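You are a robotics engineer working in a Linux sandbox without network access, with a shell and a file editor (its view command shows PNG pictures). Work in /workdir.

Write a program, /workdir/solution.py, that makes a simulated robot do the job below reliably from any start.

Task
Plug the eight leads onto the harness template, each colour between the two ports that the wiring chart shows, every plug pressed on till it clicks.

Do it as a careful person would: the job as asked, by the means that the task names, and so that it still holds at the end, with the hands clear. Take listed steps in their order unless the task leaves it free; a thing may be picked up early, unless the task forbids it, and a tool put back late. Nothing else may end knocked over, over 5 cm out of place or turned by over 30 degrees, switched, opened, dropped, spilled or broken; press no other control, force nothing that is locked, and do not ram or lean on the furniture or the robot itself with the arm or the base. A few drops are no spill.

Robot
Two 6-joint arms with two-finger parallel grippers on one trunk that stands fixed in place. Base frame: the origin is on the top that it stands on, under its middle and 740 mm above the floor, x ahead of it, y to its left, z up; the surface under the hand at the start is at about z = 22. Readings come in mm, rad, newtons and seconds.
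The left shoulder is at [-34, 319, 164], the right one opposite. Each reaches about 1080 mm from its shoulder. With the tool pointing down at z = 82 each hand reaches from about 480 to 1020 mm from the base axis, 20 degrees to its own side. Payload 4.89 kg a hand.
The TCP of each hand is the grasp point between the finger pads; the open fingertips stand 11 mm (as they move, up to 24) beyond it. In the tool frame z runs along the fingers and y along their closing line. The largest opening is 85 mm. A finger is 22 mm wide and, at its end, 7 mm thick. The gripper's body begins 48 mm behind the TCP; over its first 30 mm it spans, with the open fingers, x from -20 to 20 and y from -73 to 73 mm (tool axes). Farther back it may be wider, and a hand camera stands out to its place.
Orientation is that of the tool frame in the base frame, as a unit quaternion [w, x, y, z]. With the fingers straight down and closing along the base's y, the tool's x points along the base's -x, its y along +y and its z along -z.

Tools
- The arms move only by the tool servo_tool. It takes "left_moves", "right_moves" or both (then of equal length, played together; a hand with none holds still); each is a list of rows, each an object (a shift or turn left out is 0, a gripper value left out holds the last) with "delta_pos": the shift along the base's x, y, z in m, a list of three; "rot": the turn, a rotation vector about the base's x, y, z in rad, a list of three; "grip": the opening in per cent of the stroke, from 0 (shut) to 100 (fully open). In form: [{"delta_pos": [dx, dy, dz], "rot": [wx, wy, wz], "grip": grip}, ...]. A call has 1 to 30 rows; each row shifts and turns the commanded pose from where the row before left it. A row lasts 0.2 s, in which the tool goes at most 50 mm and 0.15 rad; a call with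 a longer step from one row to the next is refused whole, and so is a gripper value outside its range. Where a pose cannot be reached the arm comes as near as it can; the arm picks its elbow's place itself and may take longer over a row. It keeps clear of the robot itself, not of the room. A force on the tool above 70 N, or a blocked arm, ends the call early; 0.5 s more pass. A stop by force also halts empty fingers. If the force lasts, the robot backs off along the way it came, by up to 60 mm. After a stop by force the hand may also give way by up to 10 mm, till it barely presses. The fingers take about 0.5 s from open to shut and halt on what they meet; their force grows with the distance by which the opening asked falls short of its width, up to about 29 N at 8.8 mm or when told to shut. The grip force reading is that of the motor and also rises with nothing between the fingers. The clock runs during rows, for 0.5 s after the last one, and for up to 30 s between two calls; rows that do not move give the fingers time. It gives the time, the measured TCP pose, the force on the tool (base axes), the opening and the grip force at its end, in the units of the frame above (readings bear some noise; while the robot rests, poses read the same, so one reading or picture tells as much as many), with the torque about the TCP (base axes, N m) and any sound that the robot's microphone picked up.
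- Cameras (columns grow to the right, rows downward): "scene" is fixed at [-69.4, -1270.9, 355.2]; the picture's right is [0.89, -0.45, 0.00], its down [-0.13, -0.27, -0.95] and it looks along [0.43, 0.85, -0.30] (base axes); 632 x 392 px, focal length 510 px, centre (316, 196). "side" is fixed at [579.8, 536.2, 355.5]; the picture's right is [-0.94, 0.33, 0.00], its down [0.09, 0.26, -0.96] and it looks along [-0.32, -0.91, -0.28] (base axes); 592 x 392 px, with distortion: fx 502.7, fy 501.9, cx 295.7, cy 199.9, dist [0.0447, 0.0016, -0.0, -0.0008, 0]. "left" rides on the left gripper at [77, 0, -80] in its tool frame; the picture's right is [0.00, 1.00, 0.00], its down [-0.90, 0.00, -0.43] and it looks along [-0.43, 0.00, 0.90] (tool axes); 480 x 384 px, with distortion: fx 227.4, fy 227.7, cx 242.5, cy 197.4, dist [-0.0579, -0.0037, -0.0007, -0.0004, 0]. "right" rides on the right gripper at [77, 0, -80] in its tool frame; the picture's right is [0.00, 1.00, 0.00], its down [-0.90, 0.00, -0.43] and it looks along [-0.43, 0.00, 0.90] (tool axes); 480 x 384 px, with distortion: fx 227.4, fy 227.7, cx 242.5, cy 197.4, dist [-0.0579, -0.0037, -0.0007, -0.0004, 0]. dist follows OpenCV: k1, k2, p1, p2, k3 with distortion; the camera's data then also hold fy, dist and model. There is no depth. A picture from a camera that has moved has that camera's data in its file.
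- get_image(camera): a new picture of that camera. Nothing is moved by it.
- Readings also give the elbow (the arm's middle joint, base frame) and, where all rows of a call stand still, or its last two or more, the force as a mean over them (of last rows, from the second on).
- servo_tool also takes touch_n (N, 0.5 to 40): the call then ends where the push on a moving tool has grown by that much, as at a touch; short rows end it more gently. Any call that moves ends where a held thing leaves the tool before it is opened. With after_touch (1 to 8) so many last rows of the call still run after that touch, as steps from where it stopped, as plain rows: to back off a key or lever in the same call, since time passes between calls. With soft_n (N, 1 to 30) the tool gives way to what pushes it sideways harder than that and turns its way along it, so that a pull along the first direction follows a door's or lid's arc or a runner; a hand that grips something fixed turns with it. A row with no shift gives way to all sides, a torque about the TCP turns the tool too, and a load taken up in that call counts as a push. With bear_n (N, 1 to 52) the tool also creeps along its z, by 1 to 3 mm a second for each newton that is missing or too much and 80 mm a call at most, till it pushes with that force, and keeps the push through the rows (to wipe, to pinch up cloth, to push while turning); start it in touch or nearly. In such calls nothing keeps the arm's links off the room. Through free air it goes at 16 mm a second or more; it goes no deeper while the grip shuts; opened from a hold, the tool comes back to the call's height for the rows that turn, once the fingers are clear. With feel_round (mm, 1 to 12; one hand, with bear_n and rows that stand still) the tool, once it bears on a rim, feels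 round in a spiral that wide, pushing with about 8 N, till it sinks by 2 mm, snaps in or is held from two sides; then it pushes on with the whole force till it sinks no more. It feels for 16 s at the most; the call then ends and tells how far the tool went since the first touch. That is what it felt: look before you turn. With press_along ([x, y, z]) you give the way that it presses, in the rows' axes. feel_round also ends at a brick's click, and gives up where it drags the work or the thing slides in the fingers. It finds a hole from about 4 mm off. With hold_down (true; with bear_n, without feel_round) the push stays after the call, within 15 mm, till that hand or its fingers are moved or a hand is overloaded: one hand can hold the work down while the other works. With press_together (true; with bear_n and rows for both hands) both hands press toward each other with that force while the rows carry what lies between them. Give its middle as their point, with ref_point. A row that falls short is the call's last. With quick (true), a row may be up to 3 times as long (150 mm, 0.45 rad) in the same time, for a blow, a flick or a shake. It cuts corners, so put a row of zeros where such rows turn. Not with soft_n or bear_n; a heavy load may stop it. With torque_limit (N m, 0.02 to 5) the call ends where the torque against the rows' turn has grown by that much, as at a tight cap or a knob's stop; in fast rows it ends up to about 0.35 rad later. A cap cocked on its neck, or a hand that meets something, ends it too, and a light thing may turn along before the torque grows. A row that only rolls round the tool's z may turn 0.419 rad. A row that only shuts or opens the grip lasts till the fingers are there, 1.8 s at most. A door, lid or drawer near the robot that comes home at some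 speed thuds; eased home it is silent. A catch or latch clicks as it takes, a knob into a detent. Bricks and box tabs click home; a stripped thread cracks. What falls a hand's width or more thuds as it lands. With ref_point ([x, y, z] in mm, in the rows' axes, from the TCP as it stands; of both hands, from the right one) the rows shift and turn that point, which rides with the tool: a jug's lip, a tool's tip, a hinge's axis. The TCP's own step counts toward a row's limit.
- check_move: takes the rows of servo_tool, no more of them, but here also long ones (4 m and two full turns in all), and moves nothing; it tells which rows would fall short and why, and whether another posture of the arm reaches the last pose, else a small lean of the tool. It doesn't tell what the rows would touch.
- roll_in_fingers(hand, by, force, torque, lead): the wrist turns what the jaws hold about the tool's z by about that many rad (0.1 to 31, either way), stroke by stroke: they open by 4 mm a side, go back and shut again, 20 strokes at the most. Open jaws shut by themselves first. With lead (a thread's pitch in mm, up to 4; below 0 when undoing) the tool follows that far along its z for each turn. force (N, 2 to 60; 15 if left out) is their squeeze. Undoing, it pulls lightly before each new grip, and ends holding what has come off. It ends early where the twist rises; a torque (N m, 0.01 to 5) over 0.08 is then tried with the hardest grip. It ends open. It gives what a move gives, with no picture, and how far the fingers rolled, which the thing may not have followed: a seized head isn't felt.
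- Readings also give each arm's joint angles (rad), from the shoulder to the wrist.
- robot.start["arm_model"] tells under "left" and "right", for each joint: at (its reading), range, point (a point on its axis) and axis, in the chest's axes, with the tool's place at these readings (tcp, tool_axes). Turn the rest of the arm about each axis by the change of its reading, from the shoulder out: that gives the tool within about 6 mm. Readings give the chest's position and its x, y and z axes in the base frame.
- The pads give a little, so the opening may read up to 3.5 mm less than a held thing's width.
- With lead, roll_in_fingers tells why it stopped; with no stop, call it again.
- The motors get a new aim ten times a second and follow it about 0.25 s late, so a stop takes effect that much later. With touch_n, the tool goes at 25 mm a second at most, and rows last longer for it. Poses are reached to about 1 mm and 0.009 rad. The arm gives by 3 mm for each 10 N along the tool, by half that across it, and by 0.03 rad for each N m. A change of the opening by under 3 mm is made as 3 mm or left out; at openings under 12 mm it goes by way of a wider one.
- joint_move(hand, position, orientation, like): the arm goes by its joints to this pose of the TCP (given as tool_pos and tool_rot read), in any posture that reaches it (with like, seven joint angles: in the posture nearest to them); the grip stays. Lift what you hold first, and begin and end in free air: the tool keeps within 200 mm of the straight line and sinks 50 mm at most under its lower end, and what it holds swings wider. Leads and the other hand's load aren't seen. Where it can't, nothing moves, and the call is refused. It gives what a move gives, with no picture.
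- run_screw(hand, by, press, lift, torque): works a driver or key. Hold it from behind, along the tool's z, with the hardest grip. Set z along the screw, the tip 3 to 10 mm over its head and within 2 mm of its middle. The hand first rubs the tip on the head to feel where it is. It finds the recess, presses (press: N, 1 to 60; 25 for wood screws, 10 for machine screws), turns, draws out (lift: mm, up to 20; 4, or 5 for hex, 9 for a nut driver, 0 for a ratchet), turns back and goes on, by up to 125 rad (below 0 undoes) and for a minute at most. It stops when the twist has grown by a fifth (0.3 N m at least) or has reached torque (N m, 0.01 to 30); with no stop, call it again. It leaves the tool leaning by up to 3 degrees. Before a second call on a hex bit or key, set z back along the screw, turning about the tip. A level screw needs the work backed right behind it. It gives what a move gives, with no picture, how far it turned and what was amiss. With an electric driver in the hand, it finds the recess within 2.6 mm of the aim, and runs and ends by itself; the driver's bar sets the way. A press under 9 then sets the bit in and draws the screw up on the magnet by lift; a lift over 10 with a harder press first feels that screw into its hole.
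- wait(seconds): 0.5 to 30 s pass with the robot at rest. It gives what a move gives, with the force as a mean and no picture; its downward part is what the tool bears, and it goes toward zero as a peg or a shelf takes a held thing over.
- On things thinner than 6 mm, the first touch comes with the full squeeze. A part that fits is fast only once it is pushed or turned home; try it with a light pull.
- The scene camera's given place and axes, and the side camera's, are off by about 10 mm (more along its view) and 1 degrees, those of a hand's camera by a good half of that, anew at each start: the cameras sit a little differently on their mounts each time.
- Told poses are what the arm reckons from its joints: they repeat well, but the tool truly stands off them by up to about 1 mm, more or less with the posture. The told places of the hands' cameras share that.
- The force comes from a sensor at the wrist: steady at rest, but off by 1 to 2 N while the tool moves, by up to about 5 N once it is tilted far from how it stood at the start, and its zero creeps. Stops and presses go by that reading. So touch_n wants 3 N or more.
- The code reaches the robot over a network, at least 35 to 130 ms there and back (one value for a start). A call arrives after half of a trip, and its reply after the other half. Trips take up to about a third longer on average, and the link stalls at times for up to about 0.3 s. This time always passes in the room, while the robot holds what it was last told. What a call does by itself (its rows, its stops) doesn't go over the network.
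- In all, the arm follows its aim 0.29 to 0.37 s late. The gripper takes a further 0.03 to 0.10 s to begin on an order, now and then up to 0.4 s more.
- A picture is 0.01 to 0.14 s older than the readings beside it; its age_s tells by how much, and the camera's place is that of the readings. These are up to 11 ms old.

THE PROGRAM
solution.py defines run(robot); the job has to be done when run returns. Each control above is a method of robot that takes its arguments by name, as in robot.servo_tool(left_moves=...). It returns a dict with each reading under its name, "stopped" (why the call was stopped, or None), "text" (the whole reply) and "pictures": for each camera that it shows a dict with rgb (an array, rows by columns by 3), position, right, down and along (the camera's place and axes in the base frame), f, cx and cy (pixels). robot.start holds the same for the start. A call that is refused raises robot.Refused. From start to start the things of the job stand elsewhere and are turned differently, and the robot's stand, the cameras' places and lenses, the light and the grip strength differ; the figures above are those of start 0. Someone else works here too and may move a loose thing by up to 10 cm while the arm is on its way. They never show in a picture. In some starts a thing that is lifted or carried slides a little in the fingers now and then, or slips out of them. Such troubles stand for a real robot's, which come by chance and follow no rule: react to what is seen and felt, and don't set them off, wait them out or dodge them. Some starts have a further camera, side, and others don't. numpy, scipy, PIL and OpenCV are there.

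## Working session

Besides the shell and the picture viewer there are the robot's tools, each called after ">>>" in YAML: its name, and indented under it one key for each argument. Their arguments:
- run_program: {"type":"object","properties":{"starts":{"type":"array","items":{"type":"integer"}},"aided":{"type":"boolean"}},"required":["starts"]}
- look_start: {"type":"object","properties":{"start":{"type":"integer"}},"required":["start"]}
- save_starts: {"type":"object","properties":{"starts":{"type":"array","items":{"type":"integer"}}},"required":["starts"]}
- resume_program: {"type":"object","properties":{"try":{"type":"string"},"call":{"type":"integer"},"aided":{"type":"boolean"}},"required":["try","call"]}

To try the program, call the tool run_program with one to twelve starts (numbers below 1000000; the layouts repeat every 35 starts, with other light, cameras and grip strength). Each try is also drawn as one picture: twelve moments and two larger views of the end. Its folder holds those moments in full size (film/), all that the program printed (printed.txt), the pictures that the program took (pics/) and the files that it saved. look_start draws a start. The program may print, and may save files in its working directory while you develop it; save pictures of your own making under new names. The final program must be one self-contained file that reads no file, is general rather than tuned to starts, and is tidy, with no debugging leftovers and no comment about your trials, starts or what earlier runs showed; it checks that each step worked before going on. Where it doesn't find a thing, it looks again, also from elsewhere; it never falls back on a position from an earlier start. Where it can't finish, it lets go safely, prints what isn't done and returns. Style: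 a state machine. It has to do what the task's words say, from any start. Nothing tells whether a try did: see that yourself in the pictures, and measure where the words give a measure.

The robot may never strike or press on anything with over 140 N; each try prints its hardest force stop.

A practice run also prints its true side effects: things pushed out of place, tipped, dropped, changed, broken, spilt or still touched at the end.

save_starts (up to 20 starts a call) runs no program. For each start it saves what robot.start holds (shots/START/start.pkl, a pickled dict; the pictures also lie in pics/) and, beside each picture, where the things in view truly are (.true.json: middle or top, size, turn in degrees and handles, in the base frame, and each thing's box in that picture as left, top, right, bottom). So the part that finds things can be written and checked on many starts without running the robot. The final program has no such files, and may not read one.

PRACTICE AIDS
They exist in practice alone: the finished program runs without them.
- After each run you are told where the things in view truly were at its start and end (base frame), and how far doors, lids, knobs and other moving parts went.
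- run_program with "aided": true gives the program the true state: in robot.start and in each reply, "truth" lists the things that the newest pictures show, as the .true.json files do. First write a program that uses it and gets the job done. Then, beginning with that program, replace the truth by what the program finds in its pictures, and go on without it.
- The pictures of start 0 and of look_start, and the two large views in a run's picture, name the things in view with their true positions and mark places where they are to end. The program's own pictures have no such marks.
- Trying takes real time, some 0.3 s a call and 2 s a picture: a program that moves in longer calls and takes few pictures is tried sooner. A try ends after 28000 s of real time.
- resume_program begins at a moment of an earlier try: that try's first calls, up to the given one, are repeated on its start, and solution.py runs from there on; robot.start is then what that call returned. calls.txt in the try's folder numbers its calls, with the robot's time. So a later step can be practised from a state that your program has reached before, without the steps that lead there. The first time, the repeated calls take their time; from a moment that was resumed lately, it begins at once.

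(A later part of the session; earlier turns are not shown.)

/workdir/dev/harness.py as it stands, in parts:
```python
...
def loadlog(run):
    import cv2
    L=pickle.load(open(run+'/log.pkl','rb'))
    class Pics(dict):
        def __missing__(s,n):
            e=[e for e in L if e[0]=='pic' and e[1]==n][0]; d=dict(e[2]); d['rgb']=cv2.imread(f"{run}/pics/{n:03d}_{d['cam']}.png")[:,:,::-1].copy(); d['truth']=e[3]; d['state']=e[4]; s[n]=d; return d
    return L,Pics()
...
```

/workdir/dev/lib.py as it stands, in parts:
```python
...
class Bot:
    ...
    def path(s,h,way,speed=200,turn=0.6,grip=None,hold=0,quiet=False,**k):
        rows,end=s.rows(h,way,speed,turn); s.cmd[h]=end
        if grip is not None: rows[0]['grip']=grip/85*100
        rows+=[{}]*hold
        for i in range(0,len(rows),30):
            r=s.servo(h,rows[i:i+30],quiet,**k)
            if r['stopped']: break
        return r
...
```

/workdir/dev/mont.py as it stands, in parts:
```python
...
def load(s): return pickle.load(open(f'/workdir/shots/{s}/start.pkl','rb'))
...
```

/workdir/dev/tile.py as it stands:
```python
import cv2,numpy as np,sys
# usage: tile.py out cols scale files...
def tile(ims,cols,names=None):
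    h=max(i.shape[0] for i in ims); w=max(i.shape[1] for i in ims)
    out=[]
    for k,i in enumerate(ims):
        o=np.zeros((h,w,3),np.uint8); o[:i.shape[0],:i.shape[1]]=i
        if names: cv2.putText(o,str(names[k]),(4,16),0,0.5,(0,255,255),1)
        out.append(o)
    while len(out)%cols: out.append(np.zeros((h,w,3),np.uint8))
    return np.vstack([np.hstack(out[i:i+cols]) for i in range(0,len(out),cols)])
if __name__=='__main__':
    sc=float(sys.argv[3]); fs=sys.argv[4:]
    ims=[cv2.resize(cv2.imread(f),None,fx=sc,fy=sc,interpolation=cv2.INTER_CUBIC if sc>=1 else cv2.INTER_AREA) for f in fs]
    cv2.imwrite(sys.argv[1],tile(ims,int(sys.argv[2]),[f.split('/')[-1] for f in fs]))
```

```bash
cd /workdir; cat dev/parts/p4_arm.py dev/parts/p5_look.py
```

```text
# ---------------------------------------------------------------- the arm and the room

UPPER_ARM, FOREARM, WRIST_SIDE, WRIST_LINK, WRIST_BACK = 425.0, 392.0, 133.5, 100.0, 242.0
CAMERA = np.array([77.0, 0.0, -80.0 - TIP])


def hand_points(opening):
    """Points over the hand's surface, in tool axes from the fingertips."""
    inner = opening / 2
    outer = inner + FINGER_THICKNESS
    rings = [(0, 11, inner), (0, 11, outer), (-8, 11, outer), (-18, 11, outer + 2), (-28, 11, outer + 6),
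             (-38, 12, outer + 12), (-52, 18, max(outer + 26, 48)), (-72, 20, 64 + opening / 9),
             (-100, 22, 64 + opening / 9)]
    points = [(x * half, side * y, z) for z, half, y in rings for side in (-1, 1) for x in (-1, -0.5, 0, 0.5, 1)]
    points += [(x * 21, y, -72) for x in (-1, 1) for y in (-35, 0, 35)]
    points += [(*(out[:2] * r), z) for z, r in ((-100, 36), (-140, 48), (-190, 42), (-235, 46))
               for out in level(np.arange(0, 360, 45.0))]
    points += [CAMERA + (x, y, z) for x, z in ((-13, -4), (15, 9), (26, -16), (0, -28)) for y in (-16, 16)]
    return np.array(points, float)


class Arm:
    """Joint angles of the right arm at poses, and how far it then stays from itself."""

    def __init__(self, start):
        model = start["arm_model"]["right"]
        self.shoulder = np.array(start["chest position"], float) + model["point"][0]
        self.limits = np.array(model["range"], float)[[0, 1, 3, 4, 5, 6]]

    def bearing(self, point):
        """The yaw at which the last joint is about in the middle of its range."""
        away = point[..., :2] - self.shoulder[:2]
        side = WRIST_SIDE / np.maximum(np.linalg.norm(away, axis=-1), 240)
        return heading(away) - np.degrees(np.arcsin(side))

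    def solve(self, poses):
        """Gives the joints' least margin (rad), the least margin to the arm itself, and the wrist's balls."""
        axes, tips = tool_axes(poses), poses[:, :3] - self.shoulder
        tool_x, tool_y, tool_z = np.moveaxis(axes, -1, 0)
        wrist = tips - (WRIST_BACK + TIP) * tool_z
        radius = np.linalg.norm(wrist[:, :2], axis=1)
        first = np.radians(heading(wrist)) - np.arcsin(WRIST_SIDE / np.maximum(radius, WRIST_SIDE))
        out = level(np.degrees(first))
        side = np.cross(UP, out)
        link = unit(np.cross(tool_z, side))
        knuckle = wrist - WRIST_LINK * link
        x, z = (knuckle * out).sum(1), knuckle[:, 2]
        bend = np.clip((x * x + z * z - UPPER_ARM ** 2 - FOREARM ** 2) / (2 * UPPER_ARM * FOREARM), -1, 1)
        third = np.arccos(bend)
        second = np.pi / 2 - np.arctan2(z, x) - np.arctan2(FOREARM * np.sin(third), UPPER_ARM + FOREARM * bend)
        fourth = np.arctan2(link[:, 2], (link * out).sum(1)) + second + third
        fifth = np.arccos(np.clip((tool_z * side).sum(1), -1, 1))
        nominal = np.degrees(first) - poses[:, 3]
        sixth = np.degrees(np.arctan2((link * tool_y).sum(1), -(link * tool_x).sum(1)))
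        joints = np.stack([first, second, third, fourth, fifth, np.radians(nominal + wrap(sixth - nominal))], 1)
        slack = np.minimum(joints - self.limits[:, 0], self.limits[:, 1] - joints).min(1)
        slack = np.minimum(slack, np.minimum(np.sin(fifth) - 0.4, (radius - 165) / 100))

        joint = 138 * side
        elbow = joint + UPPER_ARM * (out * np.sin(second)[:, None] + UP * np.cos(second)[:, None])
        local = np.array([(0, s * y, z) for s in (-1, 1) for y, z in ((48, -24), (60, -59), (60, -89))]
                         + [(82, 0, -115), (0, 0, -114), (0, 0, -170), (0, 0, -229)], float)
        balls = np.stack([knuckle, knuckle - 60 * side, knuckle - 127 * side], 1)
        parts = np.concatenate([tips[:, None] + local @ np.swapaxes(axes, 1, 2), balls], 1)
        sizes = np.array([42] * 6 + [42, 85, 85, 85] + [90] * 3)
        gaps = [segment_distance(parts, a[:, None], b[:, None]) - sizes - r for a, b, r in (
            (0 * joint - UP * self.shoulder[2], 0 * joint, 62), (0 * joint, joint, 60), (joint, elbow, 55))]
        gaps.append(segment_distance(parts[:, :10], (elbow - 131 * side)[:, None], balls[:, 2:]) - sizes[:10] - 34)
        return slack, np.hstack(gaps).min(1), np.concatenate([wrist[:, None], balls], 1) + self.shoulder


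class Room:
    """What stands on the bench, as maps of the distance to things of a few heights."""
    BOX, STEP = (-60, 800, -1000, 320), 1.5

    def __init__(self):
        self.grid = box_grid(self.BOX, self.STEP)
        self.layers, self.planes = {}, []

    def cells(self, points):
        index = np.rint((points[..., :2] - (self.BOX[0], self.BOX[2])) / self.STEP).astype(int)
        return tuple(np.clip(index[..., k], 0, self.grid.shape[k] - 1) for k in (0, 1))

    def distances(self, mask):
        far = cv2.distanceTransform((~mask).astype(np.uint8), cv2.DIST_L2, 5) * self.STEP
        return np.minimum(far - self.STEP / 2, 500)

    def put(self, name, top, mask):
        self.layers[name] = top, self.distances(mask)

    def put_posts(self, name, top, radius, places):
        mask = np.zeros(self.grid.shape[:2], bool)
        if len(places):
            mask[self.cells(np.array(places))] = True
        self.layers[name] = top, self.distances(mask) + self.STEP / 2 - radius

    def put_board(self, board):
        local = (self.grid - board[:3]) @ spin(board[3])
        self.put("board", BOARD_TOP, in_box(local, OUTLINE))
        self.put("parts", PARTS_TOP, np.any([in_box(local, p) for p in PARTS], 0))
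        self.put("lever", LEVER_TOP, in_box(local, LEVER))

    def gap(self, points, skip=()):
        """Distance of points from the nearest thing; below 0 inside one. The bench itself is left out."""
        cells, gap = self.cells(points), np.full(points.shape[:-1], 300.0)
        for name, (top, layer) in self.layers.items():
            if name not in skip:
                beside, above = layer[cells], points[..., 2] - top
                gap = np.minimum(gap, np.where((beside > 0) & (above > 0), np.hypot(beside, above),
                                               np.maximum(beside, above)))
        for solid in self.planes:
            gap = np.minimum(gap, np.max([points @ normal - offset for normal, offset in solid], 0))
        return gap


class Stuck(Exception):
    """A step did not go as planned; the state machine looks again and goes on."""


class Hand:
    """Moves the right hand along ways that are checked against the arm and the room."""

    def __init__(self, robot):
        self.robot, self.reply = robot, robot.start
        self.arm, self.room = Arm(robot.start), Room()
        self.mount, self.opening, self.heard = np.zeros(6), STROKE, ""
        self.pose = np.zeros(5)
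        self.pose[3] = self.arm.bearing(np.array(self.reply["right_tool_pos"], float))
        self.follow()

    def measured(self):
        w, x, y, z = self.reply["right_tool_rot"]
        axes = Rotation.from_quat([x, y, z, w]).as_matrix()
        return np.array(self.reply["right_tool_pos"], float) + TIP * axes[:, 2], axes

    def follow(self):
        """Takes the measured pose for the commanded one, as the robot does after a stop."""
        tip, self.axes = self.measured()
        yaw = self.pose[3] + wrap(heading(self.axes[:, 1]) - 90 - self.pose[3])
        self.pose = np.r_[tip, yaw, np.degrees(np.arctan2(self.axes[2, 0], -self.axes[2, 2]))]

    @property
    def force(self):
        return np.array(self.reply.get("right_mean force", self.reply["right_contact_force"]), float)

    @property
    def width(self):
        return self.reply["right_opening"]

    def margin(self, poses, opening, skip=()):
        """The room (mm) left around the hand and arm at each pose; below 0 the pose is not to be taken."""
        poses = np.atleast_2d(poses)
        slack, own, balls = self.arm.solve(poses)
        local = hand_points(opening)
        points = poses[:, None, :3] + local @ np.swapaxes(tool_axes(poses), 1, 2)
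        allowance = np.clip(-local[:, 2] * 0.06 - 1, 0, 8)
        bench = np.where(local[:, 2] < -20, points[..., 2], 300 * points[..., 2])
        gap = np.minimum(self.room.gap(points, skip), bench) - allowance
        wrist = np.minimum(self.room.gap(balls, skip), balls[..., 2]) - 68
        return np.min([gap.min(1), wrist.min(1), own, (slack - 0.06) * 100], 0)

    def steps(self, way, speed=240.0, rate=40.0):
        """The poses of the rows that follow a way at that many mm/s and degrees/s."""
        poses = []
        for a, b in zip(way, way[1:]):
            angle = np.hypot(*(b - a)[3:])
            travel = np.linalg.norm((b - a)[:3]) + np.radians(angle) * TIP
            poses += list(np.linspace(a, b, int(max(travel / speed, angle / rate) / 0.2) + 2)[1:])
        return np.array(poses)

    def send(self, rows, **options):
        self.reply = self.robot.servo_tool(right_moves=rows, **options)
        self.heard += "".join(line for line in self.reply["text"].splitlines() if "heard" in line)
        if self.reply["stopped"] or "bear_n" in options:
            self.follow()
        return self.reply["stopped"]

    def move(self, *way, speed=240.0, rate=40.0, opening=None, rest=0, **options):
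        """Follows the way unchecked. Only a touch that was asked for may stop it; tells whether one did."""
        poses = self.steps([self.pose] + [np.array(p, float) for p in way], speed, rate)
        for part in np.array_split(poses, -(-len(poses) // 27)):
            rows = []
            for pose in part:
                axes = tool_axes(pose)
                shift = pose[:3] - self.pose[:3] - TIP * (axes - self.axes)[:, 2]
                rows.append({"delta_pos": list(shift / 1000),
                             "rot": list(Rotation.from_matrix(axes @ self.axes.T).as_rotvec())})
                self.pose, self.axes = pose, axes
            if opening is not None:
                rows[0]["grip"], self.opening, opening = 100 * opening / STROKE, opening, None
            stopped = self.send(rows + [{}] * rest * np.array_equal(self.pose, poses[-1]), **options)
            if stopped and "touch_n" in options:
                return True
            if stopped:
                raise Stuck(stopped)
        return False

    def grip(self, opening):
        self.opening = opening
        self.send([{"grip": 100 * opening / STROKE}])

    def look(self):
        return View(self.robot.get_image(camera="right")["pictures"]["right"], self.mount)

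    def route(self, goal, opening, lowest=70.0, allowed=None):
        """The shortest clear way to a pose by up, across and down, by way of one more pose if need be."""
        here, ways = self.pose, []
        middle = (here + goal) / 2
        outward = unit((middle[:3] - self.arm.shoulder) * [1, 1, 0])
        for height in (lowest, lowest + 30, lowest + 80, lowest + 150):
            a, b = (np.r_[p[:2], max(p[2], height), p[3:]] for p in (here, goal))
            ways.append([a, b])
            for out, pitch in itertools.product((0, 40, 90, 160, -60), (middle[4], 0, 25)):
                via = np.r_[(a + b)[:3] / 2 + out * outward, middle[3], pitch]
                ways += [[a, via, b], [a, np.r_[via[:3], a[3], pitch], np.r_[via[:3], b[3], pitch], b]]
        for out, pitch in itertools.product((40, 90, 160), (0, 25)):
            a, b = (np.r_[p[:3] + out * unit((p[:3] - self.arm.shoulder) * [1, 1, 0]), p[3:]] for p in (here, goal))
            a[2], b[2] = max(a[2], lowest), max(b[2], lowest)
            ways.append([a, np.r_[a[:4], pitch], np.r_[b[:4], pitch], b])
        ways = [self.steps([here] + way + [goal], 60, 25) for way in ways], ways
        ends = self.margin([here, goal], opening)
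        for poses, way in sorted(zip(*ways), key=lambda pair: len(pair[0])):
            near = [np.linalg.norm(poses[:, :3] - p[:3], axis=1) + np.hypot(*(poses - p)[:, 3:].T) for p in (here, goal)]
            need = np.minimum(5, np.minimum(ends[0] - 1 + near[0] / 12, ends[1] - 1 + near[1] / 12))
            if (self.margin(poses, opening) >= need).all() and (allowed is None or allowed(poses)):
                return [p for p, before in zip(way + [goal], [here] + way) if abs(p - before).max() > 1e-6] or [goal]
        raise Stuck("no clear way")

    def travel(self, goal, opening=None, lowest=70.0, allowed=None, **options):
        width = max(self.width, opening or 0)
        self.move(*self.route(np.array(goal, float), width, lowest, allowed), opening=opening, **options)


# ---------------------------------------------------------------- looking about

class Eyes:
    """Finds the template, the chart and the plugs, and keeps the room's maps up to date."""

    def __init__(self, hand):
        self.hand, self.room = hand, hand.room
        self.board = self.chart = self.wiring = None
        self.balance = np.ones(3, np.float32)
        shape = self.room.grid.shape[:2]
        self.bench, self.bare = np.zeros(shape, bool), np.zeros(shape, bool)
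        self.cords = {colour: np.zeros(shape, bool) for colour in COLOURS}
        self.loose = {colour: [] for colour in COLOURS}

    def look_from(self, pose, lowest=70.0):
        self.hand.travel(pose, opening=STROKE, lowest=lowest, rest=1)
        return self.hand.look()

    def vantage(self, target, eyes, spread=25.0):
        """The pose, quickest to reach, that puts the camera at one of these places with the target in view."""
        hand, eyes = self.hand, np.atleast_2d(eyes)
        turns = np.array(list(itertools.product(np.r_[hand.pose[3], hand.arm.bearing(target) + np.arange(-150, 151, 25)],
                                                (-25, -12, 0, 12, 25, 38, 50))))
        poses = np.hstack([np.repeat(eyes, len(turns), 0), np.tile(turns, (len(eyes), 1))])
        axes = tool_axes(poses)
        x, y, z = np.einsum("ni,nij->jn", target - poses[:, :3], axes)
        depth, high = 0.9 * z - 0.43 * x, 0.9 * x + 0.43 * z
        poses[:, :3] -= axes @ CAMERA
        poses = poses[(high - spread > -0.05 * depth) & (high + spread < 0.75 * depth)
                      & (abs(y) + spread < 0.95 * depth) & (poses[:, 2] > 30)]
        effort = np.linalg.norm(poses[:, :3] - hand.pose[:3], axis=1) + 5 * np.hypot(*(poses - hand.pose)[:, 3:].T)
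        effort += 0.8 * abs(poses[:, 3] - hand.arm.bearing(target)) + 2 * abs(poses[:, 4] - 15)
        clear = hand.margin(poses, STROKE) > 12 if len(poses) else np.zeros(0, bool)
        return poses[clear][effort[clear].argmin()] if clear.any() else None

    def find_board(self):
        """Finds the template, and from several views of it how the camera sits on the hand."""
        hand = self.hand
        for x, y in ((380, -390), (380, -200), (380, -600), (480, -390), (330, -390)):
            rough = spot_board(self.look_from([x, y, 250, 0, 10], lowest=250))
            if rough is not None:
                break
        else:
            raise Stuck("the template is not in sight")
        self.room.put_board(rough)
        self.room.planes = [chart_solid(np.r_[on_board(rough, [OUTLINE[1] + 5, 0, 0])[:2], rough[3]])]
        pictures = []
        for x, y, z, yaw, pitch in ((45, 0, 125, 0, 12), (10, -40, 85, 80, 5), (30, 0, 70, 0, 38), (10, 60, 85, -95, 5),
                                    (20, 40, 110, -150, -10)):
            pose = np.r_[on_board(rough, [x, y, z]), yaw + rough[3], pitch]
            if hand.margin(pose, STROKE)[0] > 8:
                pictures.append(self.look_from(pose).picture)
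        x, count = fit_board(pictures, lambda x: (x[:4], x[4:]), np.r_[rough, np.zeros(6)],
                             lambda x: np.r_[x[4:7] / 20, (x[2] - BOARD_TOP) * 0.5], (12, 9, 7, 5, 3, 2, 1.5))
        if count < 300:
            raise Stuck("the template's edges do not fit")
        self.board, hand.mount = x[:4], x[4:]
        self.room.put_board(self.board)
        around = box_grid((-200, 100, -260, 260), 4.0)
        outside = ~in_box(around, np.array(OUTLINE) * 1.15)
        around = on_board(self.board, around) * [1, 1, 0]
        views = [View(p, hand.mount) for p in pictures]
        tone = np.median(np.vstack([v.sample(around)[outside & v.shows(around)] for v in views]), 0)
        self.balance = (WOOD / tone).astype(np.float32)

    def find_wiring(self):
        near = np.r_[on_board(self.board, [OUTLINE[1] + 40, 0, 0])[:2], self.board[3]]
        middle, views = chart_dots(near[None])[0].mean(0) + UP * 25, []
        for back, side in ((150, 0), (120, 70), (120, -70), (220, 0)):
            pose = self.vantage(middle, middle + spin(self.board[3]) @ [-back, side, 290], spread=85)
            if pose is not None:
                views.append(self.look_from(pose))
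                reading = read_chart(views, self.balance, near)
                if reading:
                    self.chart, self.wiring = reading
                    self.room.planes = [chart_solid(self.chart)]
                    return
        raise Stuck("the chart cannot be read")

    def hidden(self, view, points):
        """Whether the template or the chart stands between the camera and points beside the template."""
        rise = (view.eye - points) / (view.eye[2] - points[..., 2:])
        covered = np.zeros(points.shape[:-1], bool)
        for name in ("board", "parts"):
            top, layer = self.room.layers[name]
            covered |= (layer[self.room.cells(points + rise * (top - points[..., 2:]))] < 1) & (points[..., 2] < top)
        return covered

    def scan(self, views):
        """Takes in from these views where the bench is bare, and where cords and loose plugs lie."""
        room, sightings = self.room, []
        flat = room.grid + UP * 2
        nearest = np.full(self.bench.shape, np.inf)
        for view in views:
            rgb = cv2.GaussianBlur(view.rgb * self.balance, (0, 0), 0.6)
            ground = ground_of(rgb, 60 * 227 / view.eye[2])
            away = np.linalg.norm((flat - view.eye)[..., :2], axis=-1) / view.eye[2]
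            seen = view.shows(flat) & (away < 1.15) & ~self.hidden(view, flat)
            tint, shade = chroma(rgb), rgb[..., 0] / ground[..., 0]
            wood = (abs(tint[..., 0] + 4) < 25) & (abs(tint[..., 1]) < 11) & (shade > 0.74) & (shade < 1.3)
            wood &= rgb[..., 0] > 0.35 * np.percentile(rgb[:200, :, 0], 70)
            wood = (view.sample(flat, wood.astype(np.float32)) > 0.6) & seen
            best = seen & (away < nearest)
            nearest[best] = away[best]
            self.bench |= wood
            self.bare[best] = wood[best]
            for colour in COLOURS:
                like = likeness(rgb, ground, colour).astype(np.float32)
                self.cords[colour][best] = view.sample(flat, like)[best] > 0.25
                sightings += [(colour, *s) for s in self.blobs(view, like, wood)]
        for colour in COLOURS:
            kept = [p for p in self.loose[colour] if nearest[room.cells(p)] > 0.8]
            for _, place, _ in sorted((s for s in sightings if s[0] == colour), key=lambda s: s[2]):
                if all(np.linalg.norm((place - p)[:2]) > 15 for p in kept):
                    kept.append(place)
            self.loose[colour] = kept

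    def blobs(self, view, like, wood):
        """(place, doubt) of each plug-sized blob that has bench around it."""
        room, found = self.room, []
        grid = room.grid + UP * 11
        mask = (view.sample(grid, like) > 0.5) & view.shows(grid)
        mask = cv2.morphologyEx(mask.astype(np.uint8), cv2.MORPH_OPEN, disc(3))
        count, _, stats, centres = cv2.connectedComponentsWithStats(mask)
        for stat, centre in zip(stats[1:], centres[1:]):
            place = grid[0, 0] + np.r_[centre[::-1], 0] * room.STEP
            away = np.linalg.norm((place - view.eye)[:2]) / view.eye[2]
            ring = place + level(np.arange(0, 360, 10.0)) * 22
            cells = room.cells(ring)
            around = wood[cells].sum() / max((room.layers["board"][1][cells] > 8).sum(), 12)
            if (100 < stat[cv2.CC_STAT_AREA] * room.STEP ** 2 < 600 and stat[2:4].max() * room.STEP < 36 and away < 1.1
                    and around > 0.45 and view.shows(place + (ring - place) * 0.6).all()
                    and room.gap(place[None] + UP * 4, skip=set(room.layers) - {"board"})[0] > 2):
                found.append((place, away + 1 - around))
        return found

    def survey(self):
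        """Looks over the bench all round the template."""
        views = []
        for x, y in ((170, 315), (30, 315), (-110, 315), (10, 0), (-110, -315), (30, -315), (170, -335)):
            spot = on_board(self.board, [x, y, 0]) * [1, 1, 0]
            poses = [np.r_[spot + [dx, 0, 150], 0, pitch] for dx, pitch in ((0, 15), (30, 25), (60, 35))]
            views += [self.look_from(p, lowest=150) for p in [p for p in poses if self.hand.margin(p, STROKE)[0] > 10][:1]]
        self.scan(views)
        room = self.room
        near_board = room.layers["board"][1] < 30
        clutter = cv2.morphologyEx((~self.bench & ~near_board).astype(np.uint8), cv2.MORPH_OPEN, disc(11))
        room.put("clutter", 50.0, clutter > 0)

    def examine(self, colour, place, floor=0.0):
        """Looks at a plug from three sides and gives how it lies, or None if there is none."""
        views, first = [], heading(self.hand.pose[:3] - place)
        for third in range(3):
            eyes = np.array([place + r * (level(first + 120.0 * third + a) * np.sin(t) + UP * np.cos(t))
                             for a in (0, -25, 25) for t in np.radians((36, 27)) for r in (150, 185)])
            ground = place * [1, 1, 0] + UP * (floor + 3)
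            open_view = [self.room.gap(ground + unit(e - ground) * np.arange(8, 140, 6.0)[:, None], ("loose",)).min() > 6
                         for e in eyes]
            for choice in (eyes[open_view], place + (eyes - place) * [0.25, 0.25, 1.15]):
                pose = self.vantage(place, choice) if len(choice) else None
                if pose is not None:
                    views.append(self.look_from(pose, lowest=min(pose[2], self.hand.pose[2])))
                    break
        return fit_plug(views, self.balance, place, colour, floor)
```

```bash
cd /workdir; cat dev/harness.py solution.py dev/viz.py dev/build.py 2>/dev/null; cat build.py 2>/dev/null; ls runs/012_start0 runs/012_start0/pics | head -100
```

```text
import pickle,time,sys,traceback,numpy as np
np.set_printoptions(suppress=True,precision=1,linewidth=220)
class Proxy:
    def __init__(s,robot):
        s._r=robot; s.start=robot.start; s.Refused=robot.Refused; s.n=0; s.log=[]; s.truth=robot.start.get('truth'); s.clock=0; s.f=open('trace.txt','w'); s.last=robot.start
    def __getattr__(s,name):
        def call(**k):
            s.n+=1; r=getattr(s._r,name)(**k); s.clock=r.get('clock',s.clock)
            if name=='get_image':
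                s.truth=r.get('truth'); d=r['pictures'][k['camera']]; d['call']=s.n; d['cam']=k['camera']
                s.log.append(('pic',s.n,{a:b for a,b in d.items() if a!='rgb'},s.truth,{a:b for a,b in s.last.items() if a.startswith('right')}))
                print(s.n,'pic',file=s.f,flush=True)
            elif 'right_tool_pos' in r:
                s.last=r
                extra=[l for l in r['text'].split('\n') if not l.startswith(('left','right','chest','clock'))]
                print(s.n,r['clock'],len(k.get('right_moves',[])),{a:b for a,b in k.items() if 'moves' not in a} or '',r['right_tool_pos'],'F',r.get('right_mean force',r['right_contact_force']),'M',r['right_moment'],'op',r['right_opening'],r['right_grasp_force'],r['stopped'] or '',extra or '',file=s.f,flush=True)
            return r
        return call
    def note(s,*a,show=False):
        t=' '.join(str(round(float(x),2)) if isinstance(x,(float,np.floating)) else str(x) for x in a)
        print('#',t,file=s.f,flush=True)
        if show: print(t,flush=True)
    def keep(s,tag,obj): s.log.append((tag,s.n,obj))
    def plugs(s,c): return [t for t in s.truth or [] if t['name']==c+' plug']
    def save(s): pickle.dump(s.log,open('log.pkl','wb'))
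def guarded(fn):
    def run(robot):
        R=Proxy(robot); t0=time.time(); c0=time.process_time()
        try: fn(R)
        except Exception: 
            t=traceback.format_exc(); print(t[-700:]); print(t,file=R.f,flush=True)
        R.note('real',round(time.time()-t0),'cpu',round(time.process_time()-c0),'sim',R.clock); R.save()
    return run
def loadlog(run):
    import cv2
    L=pickle.load(open(run+'/log.pkl','rb'))
    class Pics(dict):
        def __missing__(s,n):
            e=[e for e in L if e[0]=='pic' and e[1]==n][0]; d=dict(e[2]); d['rgb']=cv2.imread(f"{run}/pics/{n:03d}_{d['cam']}.png")[:,:,::-1].copy(); d['truth']=e[3]; d['state']=e[4]; s[n]=d; return d
    return L,Pics()
def park(R):
    d=(np.array([400,400,380])-R.start['left_tool_pos'])/1000; n=int(np.linalg.norm(d)/.048)+1
    return R.servo_tool(left_moves=[{'delta_pos':list(d/n)}]*n)
import os; os.environ['OMP_NUM_THREADS']=os.environ['OPENBLAS_NUM_THREADS']='1'
import sys; sys.path.insert(0,'/workdir/dev')
from core import *
from harness import *
@guarded
def run(R):
    park(R); H=Hand(R); E=Eyes(H)
    E.find_board(); R.note('board',E.board,H.mount[:3],show=True); R.keep('cal',(E.board,H.mount,E.balance))
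    E.find_wiring(); R.note(E.chart,E.wiring)
    E.survey(); R.keep('survey',(E.bench,E.bare,E.loose,H.room.layers['clutter'][1]<0,E.chart))
    R.note({c:len(v) for c,v in E.loose.items()},show=True)
    ps=[(c,p) for c in COLOURS for p in E.loose[c]]
    H.room.put_posts('loose',21,11,[p for c,p in ps])
    while ps:
        i=int(np.argmin([np.linalg.norm(p-H.pose[:3]) for c,p in ps])); c,p=ps.pop(i)
        try: f=E.examine(c,p)
        except Stuck as e: R.note('stuck',c,p,e,show=True); continue
        R.keep('exam',(c,p,[e[1] for e in R.log if e[0]=='pic'][-3:]))
        R.note(c,p,*((f.middle,f.tilt,f.match) if f else ('none',)))
from core import *
from tile import tile
np.set_printoptions(suppress=True,precision=1,linewidth=200)
def draw_fit(plug,patches=None,which=('rgb','body'),z=3):
    out=[]
    for p in patches or plug.patches:
        keep=np.ones(p.body.shape,bool)
        b,c=[a.reshape(keep.shape) for a in p.outline(plug.middle[None],plug.axes[None],np.zeros(1),keep)]
        for w in which:
            im=np.clip(p.rgb[...,::-1]*(130/np.median(p.rgb[...,0])),0,255) if w=='rgb' else np.stack([p.body*255,p.body*255,np.maximum(p.metal,p.body)*255],-1)
            im=cv2.resize(im.astype(np.uint8),None,fx=z,fy=z,interpolation=cv2.INTER_CUBIC)
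            for m,col in ((c,(255,255,0)),(b,(255,0,255))):
                cs,_=cv2.findContours((cv2.resize(m,None,fx=z,fy=z)>.5).astype(np.uint8),cv2.RETR_LIST,cv2.CHAIN_APPROX_NONE)
                for cc in cs:
                    for q in cc[::3,0]: im[q[1],q[0]]=col
            out.append(im)
    return np.hstack(out)
import glob,sys
def source(): return ''.join(open(f).read() for f in sorted(glob.glob('/workdir/dev/parts/p*.py')))
if __name__=='__main__':
    open('/workdir/dev/core.py','w').write(source())
runs/012_start0:
calls.txt
film
film.png
log.pkl
pics
printed.txt
solution.py
trace.txt

runs/012_start0/pics:
000_left.json
000_left.png
000_right.json
000_right.png
000_scene.json
000_scene.png
000_side.json
000_side.png
003_right.json
003_right.png
006_right.json
006_right.png
008_right.json
008_right.png
011_right.json
011_right.png
013_right.json
013_right.png
016_right.json
016_right.png
018_right.json
018_right.png
020_right.json
020_right.png
023_right.json
023_right.png
025_right.json
025_right.png
028_right.json
028_right.png
030_right.json
030_right.png
032_right.json
032_right.png
035_right.json
035_right.png
037_right.json
037_right.png
039_right.json
039_right.png
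042_right.json
042_right.png
045_right.json
045_right.png
047_right.json
047_right.png
049_right.json
049_right.png
052_right.json
052_right.png
054_right.json
054_right.png
056_right.json
056_right.png
059_right.json
059_right.png
061_right.json
061_right.png
063_right.json
063_right.png
066_right.json
066_right.png
068_right.json
068_right.png
071_right.json
071_right.png
073_right.json
073_right.png
075_right.json
075_right.png
078_right.json
078_right.png
080_right.json
080_right.png
082_right.json
082_right.png
085_right.json
085_right.png
087_right.json
087_right.png
089_right.json
089_right.png
092_right.json
092_right.png
094_right.json
094_right.png
096_right.json
096_right.png
098_right.json
```

```bash
cd /workdir; head -12 runs/012_start0/calls.txt | cut -c1-200; head -12 runs/012_start0/trace.txt | cut -c1-200; cat runs/012_start*/printed.txt | cut -c1-250; cat dev/tile.py dev/mont.py; cat runs/012_start0/pics/003_right.json
```

```text
1 2.7 s servo_tool
2 4.2 s servo_tool
3 4.2 s get_image
4 5.9 s servo_tool
5 5.9 s get_image
6 9.0 s servo_tool
7 9.1 s get_image
8 12.1 s servo_tool
9 12.2 s get_image
10 15.7 s servo_tool
11 15.7 s get_image
12 18.2 s servo_tool
1 2.7 0  [358.9, -501.7, 302.2] F [0.1, -0.2, 0.4] M [0.03, 0.02, 0.01] op 85.1 0.1  
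2 4.2 4  [384.6, -389.6, 273.1] F [0.2, -1.1, -1.6] M [0.15, 0.04, 0.0] op 85.1 0.0  
3 pic
4 5.9 4  [413.6, -393.0, 170.5] F [-0.7, -0.3, -0.1] M [0.04, -0.09, 0.02] op 85.1 0.0  
5 pic
6 9.0 12  [373.1, -430.1, 130.7] F [-0.1, -0.4, -0.6] M [0.07, 0.0, 0.02] op 85.1 0.1  
7 pic
8 12.1 12  [408.5, -393.0, 110.7] F [-1.7, -1.3, -2.9] M [0.13, 0.07, -0.08] op 85.1 0.0  
9 pic
10 15.7 14  [374.2, -334.5, 131.2] F [0.1, -1.2, 0.2] M [0.16, 0.02, 0.01] op 85.1 0.0  
11 pic
12 18.2 9  [387.8, -350.6, 156.2] F [-0.7, -0.6, -1.0] M [0.08, -0.08, -0.01] op 85.1 0.1  
board [ 370.8 -383.4   22.4    0.1] [ 4.1  1.7 -1.3]
{'red': 2, 'orange': 2, 'yellow': 2, 'green': 2, 'blue': 4, 'purple': 2, 'white': 6, 'black': 4}
board [ 365.5 -390.4   22.7   -0.3] [-2.9  1.1  2.9]
{'red': 2, 'orange': 2, 'yellow': 2, 'green': 2, 'blue': 2, 'purple': 2, 'white': 6, 'black': 3}
board [ 371.4 -384.2   22.4   -0. ] [-4.   2.5 -5.2]
{'red': 2, 'orange': 2, 'yellow': 2, 'green': 2, 'blue': 2, 'purple': 2, 'white': 5, 'black': 4}
board [ 371.9 -384.8   22.3   -0.3] [ 1.3 -2.8 -4. ]
Traceback (most recent call last):
  File "/workdir/dev/harness.py", line 29, in run
    try: fn(R)
         ~~^^^
  File "solution.py", line 9, in run
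    E.find_wiring(); R.note(E.chart,E.wiring)
    ~~~~~~~~~~~~~^^
  File "/workdir/dev/core.py", line 836, in find_wiring
    raise Stuck("the chart cannot be read")
core.Stuck: the chart cannot be read

board [ 319.4 -385.9   23.     0.1] [ 1.5 -3.1 -3.6]
Traceback (most recent call last):
  File "/workdir/dev/harness.py", line 29, in run
    try: fn(R)
         ~~^^^
  File "solution.py", line 9, in run
    E.find_wiring(); R.note(E.chart,E.wiring)
    ~~~~~~~~~~~~~^^
  File "/workdir/dev/core.py", line 836, in find_wiring
    raise Stuck("the chart cannot be read")
core.Stuck: the chart cannot be read

board [ 372.2 -385.4   22.8   -0.1] [-1.5 -0.5 -0.5]
Traceback (most recent call last):
  File "/workdir/dev/harness.py", line 29, in run
    try: fn(R)
         ~~^^^
  File "solution.py", line 9, in run
    E.find_wiring(); R.note(E.chart,E.wiring)
    ~~~~~~~~~~~~~^^
  File "/workdir/dev/core.py", line 836, in find_wiring
    raise Stuck("the chart cannot be read")
core.Stuck: the chart cannot be read

import cv2,numpy as np,sys
# usage: tile.py out cols scale files...
def tile(ims,cols,names=None):
    h=max(i.shape[0] for i in ims); w=max(i.shape[1] for i in ims)
    out=[]
    for k,i in enumerate(ims):
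        o=np.zeros((h,w,3),np.uint8); o[:i.shape[0],:i.shape[1]]=i
        if names: cv2.putText(o,str(names[k]),(4,16),0,0.5,(0,255,255),1)
        out.append(o)
    while len(out)%cols: out.append(np.zeros((h,w,3),np.uint8))
    return np.vstack([np.hstack(out[i:i+cols]) for i in range(0,len(out),cols)])
if __name__=='__main__':
    sc=float(sys.argv[3]); fs=sys.argv[4:]
    ims=[cv2.resize(cv2.imread(f),None,fx=sc,fy=sc,interpolation=cv2.INTER_CUBIC if sc>=1 else cv2.INTER_AREA) for f in fs]
    cv2.imwrite(sys.argv[1],tile(ims,int(sys.argv[2]),[f.split('/')[-1] for f in fs]))
import pickle,cv2,numpy as np,sys
def load(s): return pickle.load(open(f'/workdir/shots/{s}/start.pkl','rb'))
if __name__=='__main__':
    cam=sys.argv[1]; ss=[int(a) for a in sys.argv[3:]]
    ims=[]
    for s in ss:
        p=load(s)['pictures']
        im=np.zeros((392,632,3),np.uint8)
        if cam in p:
            r=p[cam]['rgb'][:,:,::-1]; im[:min(392,r.shape[0]),:min(632,r.shape[1])]=r[:392,:632]
        cv2.putText(im,str(s),(5,20),0,0.7,(0,255,255),2)
        ims.append(im)
    while len(ims)%3: ims.append(np.zeros_like(ims[0]))
    cv2.imwrite(sys.argv[2],np.vstack([np.hstack(ims[i:i+3]) for i in range(0,len(ims),3)]))
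{"position": [322.8, -387.9, 365.8], "right": [0.0009, 1.0, -0.0028], "down": [0.9644, -0.0001, 0.2646], "along": [0.2646, -0.003, -0.9643], "f": 227.4, "cx": 242.5, "cy": 197.4, "fy": 227.7, "dist": [-0.0579, -0.0037, -0.0007, -0.0004, 0], "model": "radial", "age_s": 0.026}
```

View /workdir/runs/012_start0/film.png

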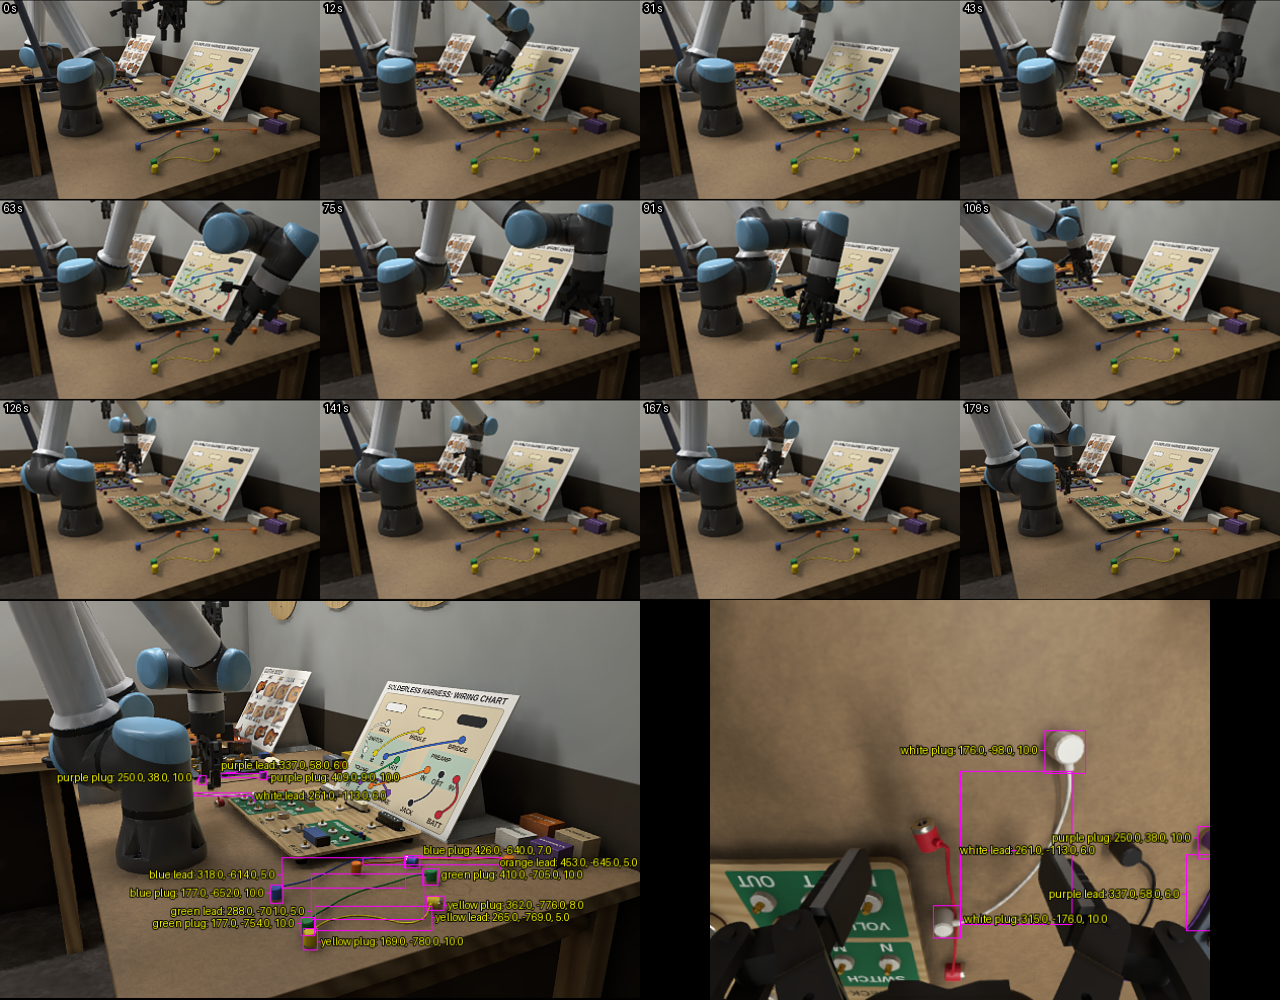

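```bash
cd /workdir/dev; python - <<'E'
import re
s=open('harness.py').read()
s=s.replace('''    class Pics(dict):
        def __missing__(s,n):
            e=[e for e in L if e[0]=='pic' and e[1]==n][0]; d=dict(e[2]); d['rgb']=cv2.imread(f"{run}/pics/{n:03d}_{d['cam']}.png")[:,:,::-1].copy(); d['truth']=e[3]; d['state']=e[4]; s[n]=d; return d
    return L,Pics()''','''    import glob,os
    files=sorted((f for f in glob.glob(run+'/pics/*_right.png') if int(os.path.basename(f).split('_')[0])>0),key=lambda f:int(os.path.basename(f).split('_')[0]))
    ents=[e for e in L if e[0]=='pic' and e[2]['cam']=='right']
    files=files[len(files)-len(ents):] if len(files)>len(ents) else files
    idx={e[1]:(e,f) for e,f in zip(ents,files)}
    class Pics(dict):
        order=[e[1] for e in ents]
        def __missing__(s,n):
            e,f=idx[n]; d=dict(e[2]); d['rgb']=cv2.imread(f)[:,:,::-1].copy(); d['truth']=e[3]; d['state']=e[4]; d['file']=f; s[n]=d; return d
    return L,Pics()''')
open('harness.py','w').write(s)
E
cat > t5.py <<'E'
from core import *
from harness import loadlog
from tile import tile
import json
np.set_printoptions(suppress=True,precision=2,linewidth=200)
ims=[]
for s in (4,3,6,12):
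    L,P=loadlog(f'../runs/012_start{s}')
    print(s,len(P.order),[np.allclose(json.load(open(P[n]['file'][:-3]+'json'))['position'],P[n]['position']) for n in P.order[:12]])
    cal=[e for e in L if e[0]=='cal'][0]; board,mount,bal=cal[2]
    ns=[n for n in P.order if n>cal[1]][:4]
    for n in ns[:3]: ims.append(P[n]['rgb'][:,:,::-1])
cv2.imwrite('a.png',tile(ims,3))
E
python t5.py
```

```text
4 10 [True, True, True, True, True, True, True, True, True, True]
3 10 [True, True, True, True, True, True, True, True, True, True]
6 10 [True, True, True, True, True, True, True, True, True, True]
12 80 [True, True, True, True, True, True, True, True, True, True, True, True]
```

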